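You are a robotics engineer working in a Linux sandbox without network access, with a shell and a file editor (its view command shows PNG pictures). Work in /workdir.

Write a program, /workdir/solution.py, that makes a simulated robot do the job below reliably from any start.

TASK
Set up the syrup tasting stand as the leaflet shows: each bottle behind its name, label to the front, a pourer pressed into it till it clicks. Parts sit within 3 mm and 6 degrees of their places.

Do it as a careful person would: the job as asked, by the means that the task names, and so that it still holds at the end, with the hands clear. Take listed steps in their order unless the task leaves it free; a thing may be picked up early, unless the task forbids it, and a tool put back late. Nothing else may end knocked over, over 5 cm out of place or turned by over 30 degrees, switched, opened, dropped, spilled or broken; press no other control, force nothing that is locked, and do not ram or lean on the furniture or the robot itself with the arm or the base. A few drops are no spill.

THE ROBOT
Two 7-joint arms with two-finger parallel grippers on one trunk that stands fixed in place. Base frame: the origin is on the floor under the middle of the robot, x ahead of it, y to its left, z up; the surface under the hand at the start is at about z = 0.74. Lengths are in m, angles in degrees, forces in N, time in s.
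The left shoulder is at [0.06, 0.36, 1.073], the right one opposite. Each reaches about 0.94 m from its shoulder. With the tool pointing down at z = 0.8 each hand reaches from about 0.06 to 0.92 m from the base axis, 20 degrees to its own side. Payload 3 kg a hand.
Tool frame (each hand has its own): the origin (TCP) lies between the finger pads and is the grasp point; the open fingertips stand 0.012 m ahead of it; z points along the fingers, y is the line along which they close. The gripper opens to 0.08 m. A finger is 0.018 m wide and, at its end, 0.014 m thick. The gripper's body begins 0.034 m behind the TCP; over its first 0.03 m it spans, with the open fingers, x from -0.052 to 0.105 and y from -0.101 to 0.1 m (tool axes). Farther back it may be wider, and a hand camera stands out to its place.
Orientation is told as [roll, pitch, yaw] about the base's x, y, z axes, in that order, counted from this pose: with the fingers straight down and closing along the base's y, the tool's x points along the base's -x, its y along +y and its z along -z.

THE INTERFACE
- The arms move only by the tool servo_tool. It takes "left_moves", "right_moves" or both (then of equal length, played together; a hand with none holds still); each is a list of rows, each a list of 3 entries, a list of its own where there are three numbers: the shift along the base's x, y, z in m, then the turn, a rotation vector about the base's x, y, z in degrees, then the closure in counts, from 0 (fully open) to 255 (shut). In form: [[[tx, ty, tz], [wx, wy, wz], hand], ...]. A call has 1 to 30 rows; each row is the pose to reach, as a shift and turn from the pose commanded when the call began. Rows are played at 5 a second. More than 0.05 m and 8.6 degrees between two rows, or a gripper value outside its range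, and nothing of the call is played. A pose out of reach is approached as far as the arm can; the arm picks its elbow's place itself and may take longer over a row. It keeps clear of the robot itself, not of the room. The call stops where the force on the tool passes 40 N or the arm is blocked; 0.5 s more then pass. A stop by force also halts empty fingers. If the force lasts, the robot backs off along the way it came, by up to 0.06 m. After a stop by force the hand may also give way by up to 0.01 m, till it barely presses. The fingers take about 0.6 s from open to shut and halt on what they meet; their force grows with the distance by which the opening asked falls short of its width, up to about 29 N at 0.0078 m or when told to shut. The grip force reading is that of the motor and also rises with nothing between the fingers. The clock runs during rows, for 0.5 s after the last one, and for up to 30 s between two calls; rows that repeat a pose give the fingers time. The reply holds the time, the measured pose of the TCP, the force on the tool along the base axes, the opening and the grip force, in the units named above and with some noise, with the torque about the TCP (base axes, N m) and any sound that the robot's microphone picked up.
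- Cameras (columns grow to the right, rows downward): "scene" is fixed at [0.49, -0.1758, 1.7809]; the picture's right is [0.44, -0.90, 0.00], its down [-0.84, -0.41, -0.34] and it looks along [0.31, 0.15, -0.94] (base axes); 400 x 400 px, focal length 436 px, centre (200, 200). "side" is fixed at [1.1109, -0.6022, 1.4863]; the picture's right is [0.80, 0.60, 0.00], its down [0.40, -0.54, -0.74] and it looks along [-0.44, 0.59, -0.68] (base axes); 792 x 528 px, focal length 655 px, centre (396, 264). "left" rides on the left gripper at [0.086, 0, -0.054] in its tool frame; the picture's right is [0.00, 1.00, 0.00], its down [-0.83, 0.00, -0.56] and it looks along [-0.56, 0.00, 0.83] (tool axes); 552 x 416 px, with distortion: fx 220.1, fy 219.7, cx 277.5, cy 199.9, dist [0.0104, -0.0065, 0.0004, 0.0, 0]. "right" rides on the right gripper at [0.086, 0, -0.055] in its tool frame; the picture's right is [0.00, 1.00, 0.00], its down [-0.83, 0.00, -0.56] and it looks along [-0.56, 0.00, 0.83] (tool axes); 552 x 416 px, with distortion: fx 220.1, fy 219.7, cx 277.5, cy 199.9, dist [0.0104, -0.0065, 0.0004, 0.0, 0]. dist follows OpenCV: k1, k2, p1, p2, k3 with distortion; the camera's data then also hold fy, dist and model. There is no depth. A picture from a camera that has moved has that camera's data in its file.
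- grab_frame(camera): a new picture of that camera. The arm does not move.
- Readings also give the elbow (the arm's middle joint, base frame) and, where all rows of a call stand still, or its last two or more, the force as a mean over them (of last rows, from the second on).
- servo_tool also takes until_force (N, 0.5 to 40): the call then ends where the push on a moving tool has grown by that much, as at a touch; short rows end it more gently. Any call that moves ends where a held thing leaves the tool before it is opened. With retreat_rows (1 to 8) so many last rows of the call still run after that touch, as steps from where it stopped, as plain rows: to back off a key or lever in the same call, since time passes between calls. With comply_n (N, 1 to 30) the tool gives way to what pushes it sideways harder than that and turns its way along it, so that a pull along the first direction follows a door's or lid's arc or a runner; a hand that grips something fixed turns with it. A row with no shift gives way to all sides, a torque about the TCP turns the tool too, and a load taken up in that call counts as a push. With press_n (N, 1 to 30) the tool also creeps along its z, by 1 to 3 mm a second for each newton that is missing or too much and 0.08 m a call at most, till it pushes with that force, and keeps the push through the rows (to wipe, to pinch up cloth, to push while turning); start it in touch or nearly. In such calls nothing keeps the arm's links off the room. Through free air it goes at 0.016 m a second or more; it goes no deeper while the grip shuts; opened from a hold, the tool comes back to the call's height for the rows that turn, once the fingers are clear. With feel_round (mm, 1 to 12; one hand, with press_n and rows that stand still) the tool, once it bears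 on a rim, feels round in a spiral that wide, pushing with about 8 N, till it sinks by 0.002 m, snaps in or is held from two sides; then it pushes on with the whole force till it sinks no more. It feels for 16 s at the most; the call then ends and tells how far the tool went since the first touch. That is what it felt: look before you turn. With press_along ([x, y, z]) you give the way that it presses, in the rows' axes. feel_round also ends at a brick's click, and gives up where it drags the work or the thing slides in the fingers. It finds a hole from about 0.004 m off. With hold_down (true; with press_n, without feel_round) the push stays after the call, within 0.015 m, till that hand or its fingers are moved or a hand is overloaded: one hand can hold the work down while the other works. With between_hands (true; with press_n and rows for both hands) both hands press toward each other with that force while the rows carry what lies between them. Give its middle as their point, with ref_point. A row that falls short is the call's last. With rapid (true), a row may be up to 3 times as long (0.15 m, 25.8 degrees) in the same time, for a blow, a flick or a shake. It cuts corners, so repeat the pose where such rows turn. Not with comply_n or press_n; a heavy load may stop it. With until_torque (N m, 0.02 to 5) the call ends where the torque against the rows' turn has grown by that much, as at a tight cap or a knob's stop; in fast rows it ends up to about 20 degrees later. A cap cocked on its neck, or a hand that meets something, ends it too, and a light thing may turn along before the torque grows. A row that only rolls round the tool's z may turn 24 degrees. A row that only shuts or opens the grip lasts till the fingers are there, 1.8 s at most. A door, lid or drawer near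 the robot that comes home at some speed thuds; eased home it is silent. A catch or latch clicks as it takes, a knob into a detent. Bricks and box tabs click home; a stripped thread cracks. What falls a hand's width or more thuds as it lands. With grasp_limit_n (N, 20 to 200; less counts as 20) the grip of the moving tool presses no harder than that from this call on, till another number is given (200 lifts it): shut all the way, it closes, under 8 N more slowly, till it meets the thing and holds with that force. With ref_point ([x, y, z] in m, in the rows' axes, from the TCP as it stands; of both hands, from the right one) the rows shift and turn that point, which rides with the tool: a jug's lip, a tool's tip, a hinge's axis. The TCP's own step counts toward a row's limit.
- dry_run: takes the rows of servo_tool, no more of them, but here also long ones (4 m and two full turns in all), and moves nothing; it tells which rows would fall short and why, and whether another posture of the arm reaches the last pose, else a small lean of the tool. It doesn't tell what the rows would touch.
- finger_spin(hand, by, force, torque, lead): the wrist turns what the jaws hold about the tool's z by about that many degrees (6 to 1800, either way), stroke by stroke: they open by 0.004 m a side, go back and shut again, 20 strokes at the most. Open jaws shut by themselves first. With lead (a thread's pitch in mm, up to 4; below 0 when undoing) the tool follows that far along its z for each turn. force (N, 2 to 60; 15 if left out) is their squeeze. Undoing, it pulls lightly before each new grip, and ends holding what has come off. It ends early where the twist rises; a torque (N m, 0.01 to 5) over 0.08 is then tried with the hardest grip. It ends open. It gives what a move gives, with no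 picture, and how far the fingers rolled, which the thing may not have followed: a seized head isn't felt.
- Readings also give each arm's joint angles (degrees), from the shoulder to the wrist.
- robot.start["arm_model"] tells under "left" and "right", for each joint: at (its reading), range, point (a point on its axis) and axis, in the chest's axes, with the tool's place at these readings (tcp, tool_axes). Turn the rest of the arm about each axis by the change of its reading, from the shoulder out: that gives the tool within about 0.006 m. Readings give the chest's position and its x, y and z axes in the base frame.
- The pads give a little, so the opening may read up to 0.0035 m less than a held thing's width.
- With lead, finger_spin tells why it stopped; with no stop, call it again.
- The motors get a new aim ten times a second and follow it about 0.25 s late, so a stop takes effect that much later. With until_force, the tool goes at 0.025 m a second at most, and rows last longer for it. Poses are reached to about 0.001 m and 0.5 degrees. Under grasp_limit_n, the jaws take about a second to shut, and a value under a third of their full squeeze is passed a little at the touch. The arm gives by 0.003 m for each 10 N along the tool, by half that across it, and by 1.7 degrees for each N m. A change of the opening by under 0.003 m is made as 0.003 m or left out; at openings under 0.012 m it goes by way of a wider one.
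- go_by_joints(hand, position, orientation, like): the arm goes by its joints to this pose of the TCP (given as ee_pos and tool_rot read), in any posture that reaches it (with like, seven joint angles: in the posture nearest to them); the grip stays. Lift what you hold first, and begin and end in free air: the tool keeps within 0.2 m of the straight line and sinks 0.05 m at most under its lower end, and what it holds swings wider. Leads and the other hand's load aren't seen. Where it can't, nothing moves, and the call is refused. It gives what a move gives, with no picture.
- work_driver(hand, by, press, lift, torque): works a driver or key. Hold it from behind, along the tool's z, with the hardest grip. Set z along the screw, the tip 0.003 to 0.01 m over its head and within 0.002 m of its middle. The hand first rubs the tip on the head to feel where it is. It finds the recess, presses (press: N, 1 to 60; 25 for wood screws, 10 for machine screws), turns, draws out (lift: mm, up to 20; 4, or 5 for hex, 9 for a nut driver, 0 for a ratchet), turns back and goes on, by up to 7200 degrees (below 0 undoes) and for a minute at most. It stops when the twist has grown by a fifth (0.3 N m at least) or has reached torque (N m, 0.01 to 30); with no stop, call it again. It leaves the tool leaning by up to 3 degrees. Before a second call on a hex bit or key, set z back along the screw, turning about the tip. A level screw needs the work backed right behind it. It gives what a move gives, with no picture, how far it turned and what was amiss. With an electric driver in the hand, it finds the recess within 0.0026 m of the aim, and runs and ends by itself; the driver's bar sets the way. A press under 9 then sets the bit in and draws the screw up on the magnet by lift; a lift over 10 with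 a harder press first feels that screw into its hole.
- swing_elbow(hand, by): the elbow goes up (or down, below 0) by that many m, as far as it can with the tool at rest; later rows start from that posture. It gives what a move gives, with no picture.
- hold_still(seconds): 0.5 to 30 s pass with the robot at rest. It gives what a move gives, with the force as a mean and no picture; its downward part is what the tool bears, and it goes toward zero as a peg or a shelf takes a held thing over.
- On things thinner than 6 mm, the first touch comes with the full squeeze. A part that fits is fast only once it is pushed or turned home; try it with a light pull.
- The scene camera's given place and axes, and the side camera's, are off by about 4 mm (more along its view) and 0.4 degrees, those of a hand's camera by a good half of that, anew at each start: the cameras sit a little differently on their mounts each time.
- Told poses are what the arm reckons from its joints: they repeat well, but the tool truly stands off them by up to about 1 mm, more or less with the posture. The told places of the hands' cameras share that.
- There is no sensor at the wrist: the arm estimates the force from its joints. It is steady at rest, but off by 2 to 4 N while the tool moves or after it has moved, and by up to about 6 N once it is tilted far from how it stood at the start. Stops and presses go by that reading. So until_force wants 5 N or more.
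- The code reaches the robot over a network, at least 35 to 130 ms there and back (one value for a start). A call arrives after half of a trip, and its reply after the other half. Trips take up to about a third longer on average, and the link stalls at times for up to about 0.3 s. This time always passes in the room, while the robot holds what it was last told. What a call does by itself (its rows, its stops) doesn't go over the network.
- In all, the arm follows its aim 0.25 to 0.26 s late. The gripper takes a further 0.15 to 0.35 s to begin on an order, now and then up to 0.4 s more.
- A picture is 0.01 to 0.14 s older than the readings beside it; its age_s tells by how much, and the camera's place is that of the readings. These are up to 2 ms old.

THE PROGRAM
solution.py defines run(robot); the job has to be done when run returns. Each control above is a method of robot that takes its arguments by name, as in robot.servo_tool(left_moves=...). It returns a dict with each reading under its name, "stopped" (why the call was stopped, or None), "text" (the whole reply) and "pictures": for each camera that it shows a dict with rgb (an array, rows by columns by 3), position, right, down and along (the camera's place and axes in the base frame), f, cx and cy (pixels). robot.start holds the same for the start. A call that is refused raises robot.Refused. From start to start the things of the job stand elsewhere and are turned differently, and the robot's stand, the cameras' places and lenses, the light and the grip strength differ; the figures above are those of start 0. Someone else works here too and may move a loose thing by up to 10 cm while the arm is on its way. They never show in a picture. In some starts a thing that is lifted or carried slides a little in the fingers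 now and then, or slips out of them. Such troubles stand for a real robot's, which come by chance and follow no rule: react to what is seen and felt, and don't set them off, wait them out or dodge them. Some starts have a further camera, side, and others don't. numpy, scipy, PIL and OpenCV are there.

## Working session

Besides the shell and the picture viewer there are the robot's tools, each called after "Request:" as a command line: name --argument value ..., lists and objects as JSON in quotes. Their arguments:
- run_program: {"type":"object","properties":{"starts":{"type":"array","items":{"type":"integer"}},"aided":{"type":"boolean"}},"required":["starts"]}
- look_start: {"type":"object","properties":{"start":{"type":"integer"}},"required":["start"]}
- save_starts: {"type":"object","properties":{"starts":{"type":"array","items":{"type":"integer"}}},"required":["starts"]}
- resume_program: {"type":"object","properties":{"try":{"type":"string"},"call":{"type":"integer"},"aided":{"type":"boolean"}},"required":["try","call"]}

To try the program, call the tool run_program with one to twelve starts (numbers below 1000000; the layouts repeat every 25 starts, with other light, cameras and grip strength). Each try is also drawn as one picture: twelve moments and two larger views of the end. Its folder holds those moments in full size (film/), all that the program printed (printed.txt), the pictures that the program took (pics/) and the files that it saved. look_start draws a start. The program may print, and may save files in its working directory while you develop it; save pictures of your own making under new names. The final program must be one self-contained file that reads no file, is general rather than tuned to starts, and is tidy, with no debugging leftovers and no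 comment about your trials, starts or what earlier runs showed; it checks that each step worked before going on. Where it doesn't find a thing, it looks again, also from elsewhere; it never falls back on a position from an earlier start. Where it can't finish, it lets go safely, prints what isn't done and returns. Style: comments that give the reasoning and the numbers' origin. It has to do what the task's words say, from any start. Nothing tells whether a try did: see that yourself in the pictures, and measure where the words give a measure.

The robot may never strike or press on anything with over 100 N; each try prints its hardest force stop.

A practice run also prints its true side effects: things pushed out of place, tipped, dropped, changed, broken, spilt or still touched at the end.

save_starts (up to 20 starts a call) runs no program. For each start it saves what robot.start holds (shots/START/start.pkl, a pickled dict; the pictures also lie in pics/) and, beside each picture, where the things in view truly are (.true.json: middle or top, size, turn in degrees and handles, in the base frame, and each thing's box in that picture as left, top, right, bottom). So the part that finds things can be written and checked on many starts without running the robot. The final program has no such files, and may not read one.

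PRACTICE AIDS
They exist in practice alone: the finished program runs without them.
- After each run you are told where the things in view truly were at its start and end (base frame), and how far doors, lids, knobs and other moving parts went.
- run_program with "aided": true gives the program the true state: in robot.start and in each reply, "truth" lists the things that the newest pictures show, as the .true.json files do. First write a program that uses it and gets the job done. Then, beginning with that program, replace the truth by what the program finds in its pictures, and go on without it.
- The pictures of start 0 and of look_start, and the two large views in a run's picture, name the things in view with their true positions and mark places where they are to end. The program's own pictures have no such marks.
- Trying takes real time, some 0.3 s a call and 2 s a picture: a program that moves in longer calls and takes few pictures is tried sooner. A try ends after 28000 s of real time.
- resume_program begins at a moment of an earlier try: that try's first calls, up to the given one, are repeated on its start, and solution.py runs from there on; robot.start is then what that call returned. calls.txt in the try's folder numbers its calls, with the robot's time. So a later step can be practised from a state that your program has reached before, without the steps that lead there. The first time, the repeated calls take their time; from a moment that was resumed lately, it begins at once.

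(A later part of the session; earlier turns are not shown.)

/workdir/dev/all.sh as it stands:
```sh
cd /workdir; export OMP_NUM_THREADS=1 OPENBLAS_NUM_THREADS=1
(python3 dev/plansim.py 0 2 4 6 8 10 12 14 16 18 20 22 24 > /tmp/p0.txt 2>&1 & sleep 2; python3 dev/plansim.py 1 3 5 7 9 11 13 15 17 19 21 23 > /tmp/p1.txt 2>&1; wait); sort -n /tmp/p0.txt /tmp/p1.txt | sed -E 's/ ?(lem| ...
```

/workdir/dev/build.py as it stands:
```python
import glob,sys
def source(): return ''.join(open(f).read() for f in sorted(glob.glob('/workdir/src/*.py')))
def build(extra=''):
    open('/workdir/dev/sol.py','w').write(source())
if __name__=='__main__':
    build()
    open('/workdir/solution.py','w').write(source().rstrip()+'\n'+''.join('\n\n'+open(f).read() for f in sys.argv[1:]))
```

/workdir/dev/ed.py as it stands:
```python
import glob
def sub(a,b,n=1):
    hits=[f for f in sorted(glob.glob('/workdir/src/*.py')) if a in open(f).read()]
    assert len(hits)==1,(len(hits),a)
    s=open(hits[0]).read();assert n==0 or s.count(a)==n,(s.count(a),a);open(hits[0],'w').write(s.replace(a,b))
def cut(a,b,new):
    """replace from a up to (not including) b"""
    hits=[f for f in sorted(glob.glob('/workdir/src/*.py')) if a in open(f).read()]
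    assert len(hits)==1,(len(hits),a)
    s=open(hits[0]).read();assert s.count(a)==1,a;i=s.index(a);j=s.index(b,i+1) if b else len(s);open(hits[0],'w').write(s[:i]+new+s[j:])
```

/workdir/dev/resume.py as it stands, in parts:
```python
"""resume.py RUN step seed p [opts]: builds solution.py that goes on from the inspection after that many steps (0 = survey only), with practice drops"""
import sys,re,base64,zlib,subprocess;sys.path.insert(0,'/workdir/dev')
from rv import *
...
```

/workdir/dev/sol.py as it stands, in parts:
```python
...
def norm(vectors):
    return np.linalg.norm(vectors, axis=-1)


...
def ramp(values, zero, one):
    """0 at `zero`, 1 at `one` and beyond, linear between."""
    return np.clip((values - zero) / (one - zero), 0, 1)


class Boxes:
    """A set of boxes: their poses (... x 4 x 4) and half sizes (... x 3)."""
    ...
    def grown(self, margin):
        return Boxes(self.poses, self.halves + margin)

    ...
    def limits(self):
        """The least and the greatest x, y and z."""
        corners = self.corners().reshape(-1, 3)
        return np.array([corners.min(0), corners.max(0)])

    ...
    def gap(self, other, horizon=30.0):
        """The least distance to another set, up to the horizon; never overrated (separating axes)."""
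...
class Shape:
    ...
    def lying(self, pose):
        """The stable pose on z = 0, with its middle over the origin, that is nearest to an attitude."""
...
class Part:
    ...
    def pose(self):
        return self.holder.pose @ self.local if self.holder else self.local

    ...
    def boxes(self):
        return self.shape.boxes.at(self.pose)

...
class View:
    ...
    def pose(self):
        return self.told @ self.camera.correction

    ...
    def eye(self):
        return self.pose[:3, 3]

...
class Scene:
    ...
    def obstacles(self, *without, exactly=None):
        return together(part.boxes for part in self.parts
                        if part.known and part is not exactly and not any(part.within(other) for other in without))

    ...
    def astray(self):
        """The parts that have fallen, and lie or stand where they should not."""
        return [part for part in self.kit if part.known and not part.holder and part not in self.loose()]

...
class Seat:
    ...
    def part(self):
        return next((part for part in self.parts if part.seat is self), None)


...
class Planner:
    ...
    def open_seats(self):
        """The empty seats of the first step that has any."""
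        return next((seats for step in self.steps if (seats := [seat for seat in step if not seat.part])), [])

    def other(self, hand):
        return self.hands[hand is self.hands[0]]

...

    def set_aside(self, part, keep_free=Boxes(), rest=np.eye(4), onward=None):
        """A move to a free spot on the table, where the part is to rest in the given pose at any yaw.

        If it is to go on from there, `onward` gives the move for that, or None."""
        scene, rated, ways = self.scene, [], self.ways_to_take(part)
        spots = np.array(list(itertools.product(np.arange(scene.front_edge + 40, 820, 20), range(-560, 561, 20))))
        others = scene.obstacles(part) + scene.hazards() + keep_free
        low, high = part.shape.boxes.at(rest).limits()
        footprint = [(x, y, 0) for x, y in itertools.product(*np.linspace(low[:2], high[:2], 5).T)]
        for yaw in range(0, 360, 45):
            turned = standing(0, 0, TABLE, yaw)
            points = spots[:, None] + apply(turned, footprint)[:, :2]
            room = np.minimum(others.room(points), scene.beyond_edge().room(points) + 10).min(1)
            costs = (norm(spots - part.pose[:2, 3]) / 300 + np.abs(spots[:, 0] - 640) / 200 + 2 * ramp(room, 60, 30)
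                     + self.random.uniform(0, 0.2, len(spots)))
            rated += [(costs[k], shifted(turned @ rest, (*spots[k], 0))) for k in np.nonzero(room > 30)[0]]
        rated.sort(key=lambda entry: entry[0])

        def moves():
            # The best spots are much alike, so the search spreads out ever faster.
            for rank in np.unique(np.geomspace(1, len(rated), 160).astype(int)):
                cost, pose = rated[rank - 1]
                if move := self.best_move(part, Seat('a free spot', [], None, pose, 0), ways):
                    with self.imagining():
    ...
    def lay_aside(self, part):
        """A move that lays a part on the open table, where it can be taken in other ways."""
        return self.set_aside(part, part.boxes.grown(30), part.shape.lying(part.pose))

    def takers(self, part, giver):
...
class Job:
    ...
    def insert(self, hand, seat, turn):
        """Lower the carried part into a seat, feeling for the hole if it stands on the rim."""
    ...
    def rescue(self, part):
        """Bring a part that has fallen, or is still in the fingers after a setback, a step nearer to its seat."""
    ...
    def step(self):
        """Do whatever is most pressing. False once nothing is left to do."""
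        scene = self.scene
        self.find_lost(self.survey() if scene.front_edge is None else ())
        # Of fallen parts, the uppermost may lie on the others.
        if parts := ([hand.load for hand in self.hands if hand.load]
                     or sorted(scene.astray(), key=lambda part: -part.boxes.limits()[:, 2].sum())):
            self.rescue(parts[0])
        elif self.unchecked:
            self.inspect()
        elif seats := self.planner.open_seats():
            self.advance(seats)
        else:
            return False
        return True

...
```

```bash
cd /workdir && cat > /tmp/e.py <<'EOF'
import sys;sys.path.insert(0,'/workdir/dev')
from ed import *
sub('''        # Of fallen parts, the uppermost may lie on the others.
        if parts := ([hand.load for hand in self.hands if hand.load]
                     or sorted(scene.astray(), key=lambda part: -part.boxes.limits()[:, 2].sum())):
            self.rescue(parts[0])
''','''        if parts := [hand.load for hand in self.hands if hand.load] or self.planner.to_rescue():
            self.rescue(parts[0])
''')
sub('''    def other(self, hand):
''','''    def to_rescue(self):
        """The fallen parts that are due or lie close to something, the uppermost first: it may lie on the others."""
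        due = [part for seat in self.open_seats() for part in seat.parts]
        parts = [part for part in self.scene.astray() if part in due or part.boxes.gap(self.scene.obstacles(part)) < 20]
        return sorted(parts, key=lambda part: -part.boxes.limits()[:, 2].sum())

    def other(self, hand):
''')
sub('''    def set_aside(self, part, keep_free=Boxes(), rest=np.eye(4), onward=None):
        """A move to a free spot on the table, where the part is to rest in the given pose at any yaw.
''','''    def set_aside(self, part, keep_free=Boxes(), rest=np.eye(4), onward=None, near=None):
        """A move to a free spot on the table, where the part is to rest in the given pose at any yaw.
''')
sub('''            costs = (norm(spots - part.pose[:2, 3]) / 300 + np.abs(spots[:, 0] - 640) / 200 + 2 * ramp(room, 60, 30)
                     + self.random.uniform(0, 0.2, len(spots)))
''','''            costs = (norm(spots - (near or part.pose[:2, 3])) / 300 + np.abs(spots[:, 0] - 640) / 200
                     + 2 * ramp(room, 60, 30) + self.random.uniform(0, 0.2, len(spots)))
''')
sub('''        """A move that lays a part on the open table, where it can be taken in other ways."""
        return self.set_aside(part, part.boxes.grown(30), part.shape.lying(part.pose))
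''','''        """A move that lays a part on the open table, where it can be taken in other ways and by either hand."""
        return self.set_aside(part, part.boxes.grown(30), part.shape.lying(part.pose), near=(640, 0))
''')
EOF
python3 /tmp/e.py; cat dev/tail.py dev/resume.py; cat dev/lg.py
```

```text
# ======== development logging (not part of the final program)
import pickle as _pk, time as _time, traceback as _tb, functools as _ft
np.set_printoptions(precision=1, suppress=True, linewidth=220)
_LOG = open('log.txt', 'w'); _S = dict(n=0, depth=0, clock=0, truth={}, calls=0, job=None)
def L(*a): print(f"[{_S['calls']:4d} {_S['clock']:6.1f}]", '  ' * _S['depth'], *a, file=_LOG, flush=True)
def _p(pose): return f'({pose[0,3]:.1f},{pose[1,3]:.1f},{pose[2,3]:.1f} y{yaw_of(pose):.1f} l{lean_of(pose):.1f})'
def _t(pose): return _p(pose @ TOOL_DOWN)
def _name(a):
    if isinstance(a, Part): return a.name
    if isinstance(a, Seat): return a.name
    if isinstance(a, Grasp): return f'G{_t(a.hold)}w{a.width}'
    if isinstance(a, Move): return f'{a.hand.name} {a.part.name} {_name(a.grasp)} turn {a.turn} cost {a.cost:.1f}'
    if isinstance(a, tuple) and len(a) == 2 and isinstance(a[0], Move): return f'{_name(a[0])} at {_p(a[0].seat.pose())} taker {_name(a[1])}'
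    if isinstance(a, np.ndarray) and a.ndim == 1 and len(a) <= 4: return str(a)
    if isinstance(a, np.ndarray) and a.shape == (4, 4): return _t(a) if a[2, 2] < 0 else _p(a)
    if isinstance(a, (bool, int, float, str, np.floating, np.bool_)) or a is None: return str(a)
    return '.'
def _wrap(cls, name):
    if not hasattr(cls, name): return
    f = getattr(cls, name)
    def g(self, *a, **k):
        L(name, *map(_name, a)); _S['depth'] += 1; t = _time.process_time()
        try:
            r = f(self, *a, **k)
            if r is not None and _name(r) != '.' or _time.process_time() - t > 3: L('=', _name(r), f'{_time.process_time()-t:.1f}s')
            return r
        except Setback as e:
            L('!', e); raise
        finally: _S['depth'] -= 1
    setattr(cls, name, g)
for _n in [n for n in vars(Job) if not n.startswith('_') and n not in ('travel', 'step', 'lookers', 'look_from', 'sweep')]: _wrap(Job, _n)
for _n in ('find', 'votes'): _wrap(Scene, _n)
for _n in ('base_way', 'put_away', 'make_room', 'detour', 'meeting', 'lay_aside'): _wrap(Planner, _n)
_KEY = {'base': 'stand base', 'drip grid': 'drip grid', 'pourer': 'syrup pourer', 'post': 'sign post', 'sign': 'tasting sign'}
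def _true(part):
    key = _KEY.get(part.name, part.name.split()[0] + ' taster' if 'bottle' in part.name else part.name)
    T = [t for t in _S['truth'] if key in t['name']]
    if not T: return ''
    c = part.shape.boxes.corners().reshape(-1, 3); mid = apply(part.pose, [0, 0, (c[:, 2].max() + c[:, 2].min()) / 2])
    t = min(T, key=lambda t: norm(1000 * np.array(t['centre']) - mid))
    return f"{mid - 1000 * np.array(t['centre'])} l{lean_of(part.pose):.0f} {wrap(yaw_of(part.pose) - t['yaw']):.1f} t{t.get('tilt', 0)}"
def _draw(v, parts):
    im = cv2.resize(np.clip(v.rgb[..., ::-1] * 200, 0, 255).astype(np.uint8), None, fx=2, fy=2, interpolation=cv2.INTER_CUBIC)
    parts = [p for p in parts if p.known]
    for p in parts:
        pts, g, off, cl = v.edges(p, together(o.boxes.grown(1) for o in parts if o is not p), 2)
        for uv, o, c in zip(v.pixels(pts), off, cl):
            col = (0, 255, 0) if abs(o) < 1 and c > .3 else (0, 0, 255) if c > .3 else (255, 128, 0)
            cv2.circle(im, tuple(int(round(x * 16)) for x in (uv + .5) * 2 - .5), 12, col, -1, cv2.LINE_AA, 4)
    return np.ascontiguousarray(im[::-1, ::-1])
def _state():
    job = _S['job']; P = job.scene.parts; H = P + [h.jaws for h in job.hands]
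    seats = [s for st in job.planner.steps for s in st]
    return dict(parts=[(p.name, p.local, H.index(p.holder) if p.holder else None, p.lost, seats.index(p.seat) if p.seat in seats else None) for p in P],
                hands=[(h.local, h.jaws.local, h.opening, P.index(h.load) if h.load else None, h.camera.correction, h.camera.information) for h in job.hands],
                unread=[P.index(b) for b in job.scene.unread if b in P], edge=job.scene.front_edge)
_fit = fit
def fit(views, parts, loose, *a, **k):
    before = {p: p.pose for p in loose}
    r = _fit(views, parts, loose, *a, **k)
    if parts[0].name != 'pads':
        def one(p):
            d = inverse(before[p]) @ p.pose; n, s = np.array([r[q] for q in r if q.within(p)] or [(0, 0)]).T
            q = _S['job'].hands[0].load or _S['job'].hands[1].load if p.name == 'jaws' else p
            return f'{p.name} d{d[:3,3]}{rotation_vector(d)} n{n.sum():.0f} s{n @ s / max(1, n.sum()):.2f} E{_true(q)}' if n.sum() else ''
        L(f'fit {len(views)}v #{getattr(views[-1], "n", "")}:', *[f"\n{' ' * 22}{s}" if len(loose) > 1 else s for s in map(one, loose) if s])
    return r
_look = Hand.look
def _look2(self):
    v = _look(self); v.n = _S['n'] = _S['n'] + 1
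    pic = _S['last']['pictures'][self.name]
    _pk.dump(dict(pictures={self.name: pic}, truth=_S['truth'], state=_state(), white=self.camera.white), open(f'v{v.n:03d}.pkl', 'wb'))
    L(f'look #{v.n} {self.name} {_t(self.pose)} open {self.opening:.1f}')
    return v
Hand.look = _look2
class _Robot:
    def __init__(self, r): self._r = r; self.start = r.start; self.Refused = r.Refused
    def __getattr__(self, n):
        f = getattr(self._r, n)
        def g(**k):
            r = f(**k); _S['calls'] += 1; _S['last'] = r; _S['clock'] = r.get('clock', _S['clock'])
            if n == 'grab_frame': _S['truth'] = r.get('truth') or []
            elif n not in ('dry_run', 'hold_still'):
                h = k.get('hand') or ('left' if 'left_moves' in k else 'right'); rows = k.get(h + '_moves', [])
                L(f"> {n[:5]} {h[0]} {len(rows)}r", {a: b for a, b in k.items() if 'moves' not in a and a != 'hand'} or '', 1000 * np.array(r[h + '_ee_pos']), np.array(r[h + '_tool_rot']),
                  'F', np.array(r[h + '_force']), f"w{1000 * r[h + '_grip_width']:.1f}", 'q', np.round(r[h + '_joint angles']).astype(int), r['stopped'] or '',
                  *[l for l in r['text'].splitlines() if l.startswith('heard')])
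                if 'press_n' in k or n == 'swing_elbow' and not _S.get('swung'): _S['swung'] = _S.get('swung') or n == 'swing_elbow'; L('TEXT', ' | '.join(l for l in r['text'].splitlines() if not l.startswith(('left_', 'right_', 'chest', 'clock'))))
            return r
        return g
_init = Job.__init__
def _init2(self, robot): _init(self, robot); _S['job'] = self
Job.__init__ = _init2
_run = run
def run(robot):
    try: _run(_Robot(robot))
    except Exception: L(_tb.format_exc()); print(_tb.format_exc()[-600:])
    L('end'); _pk.dump(_state(), open('end.pkl', 'wb'))
_RES = None; _DROP = dict(seed=0, p={}, most=9, stop=None, collect=False)
_play = Hand.play
def _play2(self, poses, **k):
    if self.load and self.load.name in _DROP.get('armed', {}) and not k:
        pts = np.array([self.aim, *poses])[:, :3, 3]; way = np.cumsum(norm(np.diff(pts, axis=0))); left = _DROP['armed'][self.load.name]
        if way[-1] < left: _DROP['armed'][self.load.name] -= way[-1]
        else:
            del _DROP['armed'][self.load.name]; i = max(0, int((way < left).sum()) - 2); poses = (poses + poses[-1:] * 5)[i - min(i, 16):i + 5] if i <= 16 else None
            wide = int(255 * (1 - min(80, self.opening + 7) / 80))
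            if poses:
                rows = [[((q - self.aim)[:3, 3] / 1000).tolist(), rotation_vector(q @ inverse(self.aim)).tolist(), 255 if j < i else wide] for j, q in enumerate(poses)]
                L('DROP', self.load.name); self._read(self.robot.servo_tool(**{f'{self.name}_moves': rows})); start = self.aim; self.aim = self.pose
                self._read(self.robot.servo_tool(**{f'{self.name}_moves': [[[0, 0, 0], [0, 0, 0], 255]]})); self._slipped(poses[max(0, len(poses) - 4)])
            return False
    return _play(self, poses, **k)
Hand.play = _play2
_take = Job.take
def _take2(self, hand, part, grasp):
    _DROP.setdefault('rng', np.random.default_rng(_DROP['seed'])); r = _DROP['rng']; _DROP['armed'] = {}; key = part.name.split()[-1]
    astray = part in self.scene.astray(); goal = _take(self, hand, part, grasp); n = _DROP.setdefault('n', collections.Counter())
    if not astray and r.random() < _DROP['p'].get(key, 0) and n[part] < _DROP.get('each', 1):
        n[part] += 1; far = norm((part.pose - self.scene.base.pose)[:2, 3]) + 150
        _DROP['armed'][part.name] = _DROP.get('at') or (r.uniform(25, 70) if r.random() < .35 else r.uniform(70, far))
    return goal
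Job.take = _take2
_step = Job.step
def _step2(self):
    if _DROP['stop'] and sum(p.seat is not None for p in self.scene.kit) >= _DROP['stop'] and not self.scene.astray(): return False
    if _DROP['collect'] and (lost := [p for p in self.scene.kit if p.lost]):
        V = []
        for _ in range(2): self.find_near(lost[0], V); lost[0].lost = True
        self.review(); return False
    return _step(self)
Job.step = _step2
def _init3(self, robot):
    if _RES:
        robot.start = {**_RES['start'], **robot.hold_still(seconds=0.5)}
    _init2(self, robot)
    if _RES:
        pool = list(self.scene.parts); P = []; A = lambda x: None if x is None else np.array(x)
        for n, *_ in _RES['parts']: P.append(next(q for q in pool if q.name == n)); pool.remove(P[-1])
        seats = [s for x in self.planner.steps for s in x]; H = P + [h.jaws for h in self.hands]
        for p, (n, l, h, lost, seat) in zip(P, _RES['parts']):
            p.local, p.holder, p.lost, p.seat = A(l), None if h is None else H[h], lost, None if seat is None else seats[seat]
            if seat is not None or p.nominal is None: p.nominal = p.local
        for h, (l, j, o, ld, c, i), w in zip(self.hands, _RES['hands'], _RES['white']):
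            h.camera.correction, h.camera.information, h.camera.white = A(c), A(i), np.float32(w); h.jaws.local = A(j); h.load = None if ld is None else P[ld]
            if h.load: h.asked = 0; h.grasp = Grasp(np.eye(4), 0, 0, stiff=False)
        self.scene.unread = {P[k] for k in _RES['unread']}; self.scene.front_edge = _RES['edge']
        if self.scene.bottles[0].seat: self.base_spot = self.scene.base.pose
Job.__init__ = _init3
"""resume.py RUN step seed p [opts]: builds solution.py that goes on from the inspection after that many steps (0 = survey only), with practice drops"""
import sys,re,base64,zlib,subprocess;sys.path.insert(0,'/workdir/dev')
from rv import *
run,step,seed,p=sys.argv[1],sys.argv[2],int(sys.argv[3]),sys.argv[4]
log=open(f'/workdir/runs/{run}/log.txt').read().splitlines()
looks=[(int(m[1]),int(m[2])) for l in log if (m:=re.match(r'\[ *(\d+) .*look #(\d+)',l))]
for call,n in looks:
    o=pickle.load(open(f'/workdir/runs/{run}/v{n:03d}.pkl','rb'));st=o['state']
    if (n==int(step[1:]) if step[0]=='n' else sum(q[4] is not None for q in st['parts'])==int(step) and all(h[3] is None for h in st['hands']) and st['edge'] and not any(q[3] for q in st['parts']) and not st['unread']): break
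else: raise SystemExit('no such moment')
st['white']=[white(run,h) for h in('left','right')];st['start']={k:geo.start(0)[k] for k in('arm_model','chest position')}
def plain(x): return x.tolist() if isinstance(x,(np.ndarray,np.generic)) else [plain(y) for y in x] if isinstance(x,(list,tuple)) else {k:plain(y) for k,y in x.items()} if isinstance(x,dict) else x
open('/tmp/res.py','w').write(f"_RES = {plain(st)!r}\n_DROP.update(seed={seed}, p={p})\n"+''.join(a+'\n' for a in sys.argv[5:]))
subprocess.run(['python3','/workdir/dev/build.py','/workdir/dev/tail.py','/tmp/res.py']);print(run,'call',call)
"""lg.py LOG from to [mode]  mode: s = drop plain travel rows and far parts"""
import sys,re
f,a,b=sys.argv[1],int(sys.argv[2]),int(sys.argv[3]);pat=sys.argv[4] if len(sys.argv)>4 else None
n=0
for l in open(f if f.endswith('txt') else f'/workdir/runs/{f}/log.txt'):
    m=re.match(r'\[ *(\d+) ',l)
    if m:n=int(m[1])
    if a<=n<=b and (not pat or re.search(pat,l)):
        l=re.sub(r'^\[ *(\d+) +[\d.]+\] *',r'\1 ',l.rstrip());l=re.sub(r' +',' ',l);l=l.replace('[ ','[').replace(' ]',']').replace('-0. ','0 ').replace('0. ','0 ').replace("{'until_force': ",'{').replace('> servo','>')
        if not (pat and 'q' in pat.split('|')): l=re.sub(r' q \[[^\]]*\]','',l)
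        print(l[:260])
```

```bash
cd /workdir && python3 dev/build.py && timeout 570 bash dev/all.sh | cut -c1-260
```

```text
0 17s driR1.5 PARK- BASE(830,-134,10)[r15:0.1]^193^193^193^193 sigL0.6 (638,-38,-80)
1 18s driL0.3 BASE(745,1,-92)[r15:0.1] lemR0.9^193^193^193^193 posR1.0 posR1.1^223 sigL0.2 (673,25,-80)
2 18s driR0.5 BASE(801,-211,4)[r15:0.1] graR0.2 carR0.0 PARK- sigL2.2 (633,-139,-98)
3 18s driR0.8 PARK-lemL1.3 BASE(816,-87,-175)[r15:0.1] sigL0.7 (612,-15,-91)
4 16s driL0.3 BASE(721,19,-80)[l15:0.1]^193^193^193^193 sigL2.6 (625,19,-86)
5 17s driL0.3 BASE(748,-9,-95)[r15:0.1] pouR1.0 sigL3.4 (628,-57,-95)
6 31s PARK-driR2.0^210 BASE(811,25,13)[l15:0.6] driR0.0^208 PARK-^193^193^193^193 posR1.4^205 sigL0.2 (643,73,-77)
7 18s driL0.0 BASE(738,-37,-89)[r15:0.1]^193^193^193^193 posR1.0 posR1.3 sigL0.6 (654,-37,-83)
8 17s PARK-driL2.6 driR2.5^168 BASE(908,-183,24)[r15:0.6] sigL0.2 (608,-27,-90)
9 21s driL0.0 BASE(717,23,-86)[l15:0.1] PARK- PARK-^193^193^193^193 sigL0.6 (645,-13,-86)
10 15s driR1.7^168 BASE(848,-40,-163)[r15:0.6] sigL0.4 (620,-52,-91)
11 19s driR0.8 PARK-lemL1.1 BASE(807,-116,170)[r15:0.1] pouR1.1 posR1.8 sigL0.9 (663,-8,-112)
12 17s PARK-driR7.0^211 driR0.3^208 BASE(702,-35,-87)[l15:0.1] pouR2.5c sigL0.7 (618,-35,-93)
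13 18s driR2.0^168 BASE(887,-73,-20)[r15:0.6] BASE(695,-61,-68)[l15:0.1] carL1.0^193^193^193^193 sigL1.0 (659,-61,-80)
14 17s driL0.0 BASE(714,88,-85)[l15:0.1] PARK-^153^193^193^193 posR1.1 posR2.1p30^203 sigL0.6 (678,76,-61)
15 17s driL0.0 BASE(754,-3,-92)[r15:0.1] pouR1.0 posR1.1 posR2.4p30 sigL0.7 (646,-3,-104)
16 15s driR0.4 PARK-carL1.0 BASE(838,-192,2)[r15:0.1] pouR1.0^193^193^193^193 sigL0.5 (622,-84,-88)
17 15s driL0.0 BASE(768,0,-95)[r15:0.1] posR1.0 sigL1.2 (624,24,-95)
18 15s driR0.0 BASE(787,-28,-80)[r15:0.1]^193^193^193^193 posR1.0 sigL2.0 (619,-52,-86)
19 15s driL0.0 BASE(710,12,-88)[l15:0.1]^193^193^193^193 sigL0.2 (614,12,-88)
20 16s driL1.9^168 BASE(841,-22,158)[r15:0.6]^193^193^193^193 sigL0.7 (613,26,-88)
21 17s driR1.1 BASE(850,-48,-14)[r15:0.6] rosL1.2^193^193^193^193 sigL0.2 (634,12,-86)
22 18s driR0.8 PARK-lemL1.4 BASE(833,-55,-23)[r15:0.6]^193^193^193^193 sigL0.2 (641,5,-83)
23 17s driL0.0 BASE(757,81,-92)[l15:0.1] carL1.1^193^193^193^193 posR2.0^205 sigL1.7 (637,81,-80)
24 30s BASE(676,25,-100)[l15:0.1] PARK-driL6.2 driL0.0^193^193^193 pouR2.5c^193 sigL1.6 (616,25,-88)
```

```bash
cd /workdir && python3 dev/build.py dev/tail.py
```

```text
(no output)
```

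Request:
run_program --starts '[33]' --aided true

```text
start 33: the program ran to its end; ended at 845 s after 398 calls; force stops 0; side effects: none; picture: runs/018_start33/film.png
truly, at the start (base frame, m): tasting stand base middle [0.908, -0.183, 0.753], turned 24.0 degrees; lemon taster bottle middle [0.742, 0.02, 0.789], turned -159.0 degrees; rose taster bottle middle [0.653, 0.314, 0.789], turned -119.0 degrees; mint taster bottle middle [0.736, 0.247, 0.789], turned -139.0 degrees; grape taster bottle middle [0.662, 0.226, 0.789], turned -57.0 degrees; caramel taster bottle middle [0.737, 0.096, 0.789], turned 75.0 degrees; sign post middle [0.779, -0.364, 0.833], turned -110.0 degrees; sign post middle [0.755, -0.429, 0.833], turned -110.0 degrees; drip grid middle [0.633, -0.069, 0.748], turned 72.0 degrees; tasting sign middle [0.83, 0.182, 0.775], turned -103.0 degrees; syrup pourer middle [0.62, -0.327, 0.779], turned -93.0 degrees; syrup pourer middle [0.618, -0.372, 0.779], turned -93.0 degrees; syrup pourer middle [0.616, -0.417, 0.779], turned -93.0 degrees; syrup pourer middle [0.669, -0.353, 0.779], turned -93.0 degrees; syrup pourer middle [0.667, -0.398, 0.779], turned -93.0 degrees; pourer block middle [0.643, -0.373, 0.75], turned -93.0 degrees
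truly, at the end (base frame, m): tasting stand base middle [0.604, -0.028, 0.753], turned -89.0 degrees; lemon taster bottle middle [0.607, 0.085, 0.802], turned -88.0 degrees; rose taster bottle middle [0.608, 0.028, 0.802], turned -89.0 degrees; mint taster bottle middle [0.609, -0.028, 0.802], turned -89.0 degrees; grape taster bottle middle [0.611, -0.084, 0.802], turned -88.0 degrees; caramel taster bottle middle [0.613, -0.14, 0.802], turned -89.0 degrees; sign post middle [0.657, -0.167, 0.834], turned -88.0 degrees; sign post middle [0.65, 0.113, 0.834], turned -89.0 degrees; drip grid middle [0.562, -0.029, 0.768], turned -89.0 degrees; tasting sign middle [0.654, -0.028, 0.922], turned -89.0 degrees; syrup pourer middle [0.612, -0.14, 0.867], turned -88.0 degrees; syrup pourer middle [0.611, -0.084, 0.867], turned -88.0 degrees; syrup pourer middle [0.609, -0.028, 0.867], turned -89.0 degrees; syrup pourer middle [0.608, 0.028, 0.867], turned -89.0 degrees; syrup pourer middle [0.606, 0.085, 0.867], turned -89.0 degrees; pourer block middle [0.643, -0.373, 0.75], turned -93.0 degrees
The stand is set up.
```

```bash
cd /workdir; python3 dev/lg.py 018_start33 0 999 '!|rescue|hand_over|drag|meeting|Traceback' | head -20
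```

```text
(no output)
```

```bash
cd /workdir && python3 dev/lg.py 018_start33 0 999 'fit.*jaws' | awk '{print}' | cut -c1-150 | grep -v 'd\[-\?0\.[0-9] -\?0\.[0-9] -\?0\.[0-9]\]' | head -5; python3 dev/lg.py 018_start33 0 999 'fill|inspect|votes|^[0-9]+ = ' | cut -c1-120 | grep -v '= True' | tail -60 | tr '\n' ';' | cut -c1-3000; cat dev/slips.py | head -30
```

```text
40 fit 1v #15: jaws d[0.3 0.2 -4.8][0 2.8 -0.2] n495 s0.44 E[0.6 -0.6 -2.2] l3 -179.8 t0
40 fit 1v #15: jaws d[0.5 0.2 -3.8][0 2. 0.] n533 s0.29 E[0.6 -0.6 -10.2] l2 179.9 t0
40 fit 1v #15: jaws d[0.7 -0.3 -1.9][0 1. 0.2] n560 s0.28 E[0.2 -0.6 -26.1] l1 179.7 t0
66 fit 1v #21: jaws d[0.9 0 -0.2][0 0.1 -0.] n316 s0.94 E[1.2 -0.9 0.6] l0 -179.9 t0
66 fit 1v #21: jaws d[0.9 0 -0.2][0 0 -0.1] n316 s0.93 E[1.2 -0.8 0.7] l0 -179.9 t0
206 votes lemon bottle .;206 votes rose bottle .;206 votes mint bottle .;206 votes grape bottle .;206 votes caramel bottle .;209 votes lemon bottle .;209 votes rose bottle .;209 votes mint bottle .;209 votes grape bottle .;209 votes caramel bottle .;209 fill right pourer G(0.0,0.0,41.5 y90.0 l0.0)w6 turn 0 cost 0.0;233 fill right pourer G(0.0,0.0,41.5 y90.0 l0.0)w6 turn 0 cost 0.0;256 fill right pourer G(0.0,0.0,41.5 y90.0 l0.0)w6 turn 0 cost 0.0;279 fill right pourer G(0.0,0.0,41.5 y90.0 l0.0)w6 turn 0 cost 0.0;303 fill right pourer G(0.0,0.0,41.5 y90.0 l0.0)w6 turn 0 cost 0.0;328 inspect;332 votes lemon bottle .;332 votes rose bottle .;332 votes mint bottle .;332 votes grape bottle .;332 votes caramel bottle .;334 votes lemon bottle .;334 votes rose bottle .;334 votes mint bottle .;334 votes grape bottle .;334 votes caramel bottle .;334 fill right post G(0.0,0.0,152.0 y90.0 l0.0)w17.5 turn 0 cost 0.0;351 fill right post G(0.0,0.0,152.0 y90.0 l0.0)w17.5 turn 0 cost 0.0;366 inspect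;371 votes lemon bottle .;371 votes rose bottle .;371 votes mint bottle .;371 votes grape bottle .;371 votes caramel bottle .;371 votes post .;371 votes post .;373 votes lemon bottle .;373 votes rose bottle .;373 votes mint bottle .;373 votes grape bottle .;373 votes caramel bottle .;373 votes post .;373 votes post .;373 fill left sign G(0.0,0.0,42.0 y0.0 l0.0)w3.5 turn 0 cost 0.2;391 inspect;393 votes lemon bottle .;393 votes rose bottle .;393 votes mint bottle .;393 votes grape bottle .;393 votes caramel bottle .;393 votes post .;393 votes sign .;396 votes lemon bottle .;396 votes rose bottle .;396 votes mint bottle .;396 votes grape bottle .;396 votes caramel bottle .;396 votes post .;396 votes post .;396 votes sign .;
import re,glob,sys,numpy as np
for f in sorted(sum((glob.glob(f'/workdir/runs/{p}*/log.txt') for p in sys.argv[1:]),[])):
    L=open(f).read().splitlines();take=None;rows=[]
    for l in L:
        if m:=re.search(r'\] +take (\w+) (.*?) G',l): take=m[2];rows=[];w0=None
        if (m:=re.match(r'\[ *\d+ +([\d.]+)\] +> servo (\w) (\d+)r.*?\[([^\]]*)\] \[[^\]]*\] F \[[^\]]*\] w([\d.]+)(.*)',l)) and take:
            t,p,w=float(m[1]),np.array(m[4].split(),float),float(m[5])
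            rows.append((t,p,w,int(m[3])))
            if 'left the tool' in m[6]:
                k=max(i for i,r in enumerate(rows[:-1]) if r[3]==1)
                print(f.split('/')[-2],take,f'after {t-rows[k][0]:.1f}s, call {len(rows)-1-k} ({t-rows[-2][0]:.1f}s of {rows[-1][3]}r): up {p[2]-rows[k][1][2]:.0f} away {np.linalg.norm((p-rows[k][1])[:2]):.0f} w{w}');take=None
```

```bash
cd /workdir && cat > /tmp/drop.py <<'EOF'
_DROP.update(seed=int(_time.time() * 1000) % 100000, p={'grid': 0.3, 'bottle': 0.12, 'pourer': 0.25, 'post': 0.35, 'sign': 0.5})
EOF
sed -i 's/r.uniform(25, 70) if r.random() < .35 else r.uniform(70, far)/r.uniform(25, 130) if r.random() < .55 else r.uniform(70, far)/' dev/tail.py
python3 dev/build.py dev/tail.py /tmp/drop.py
```

```text
(no output)
```

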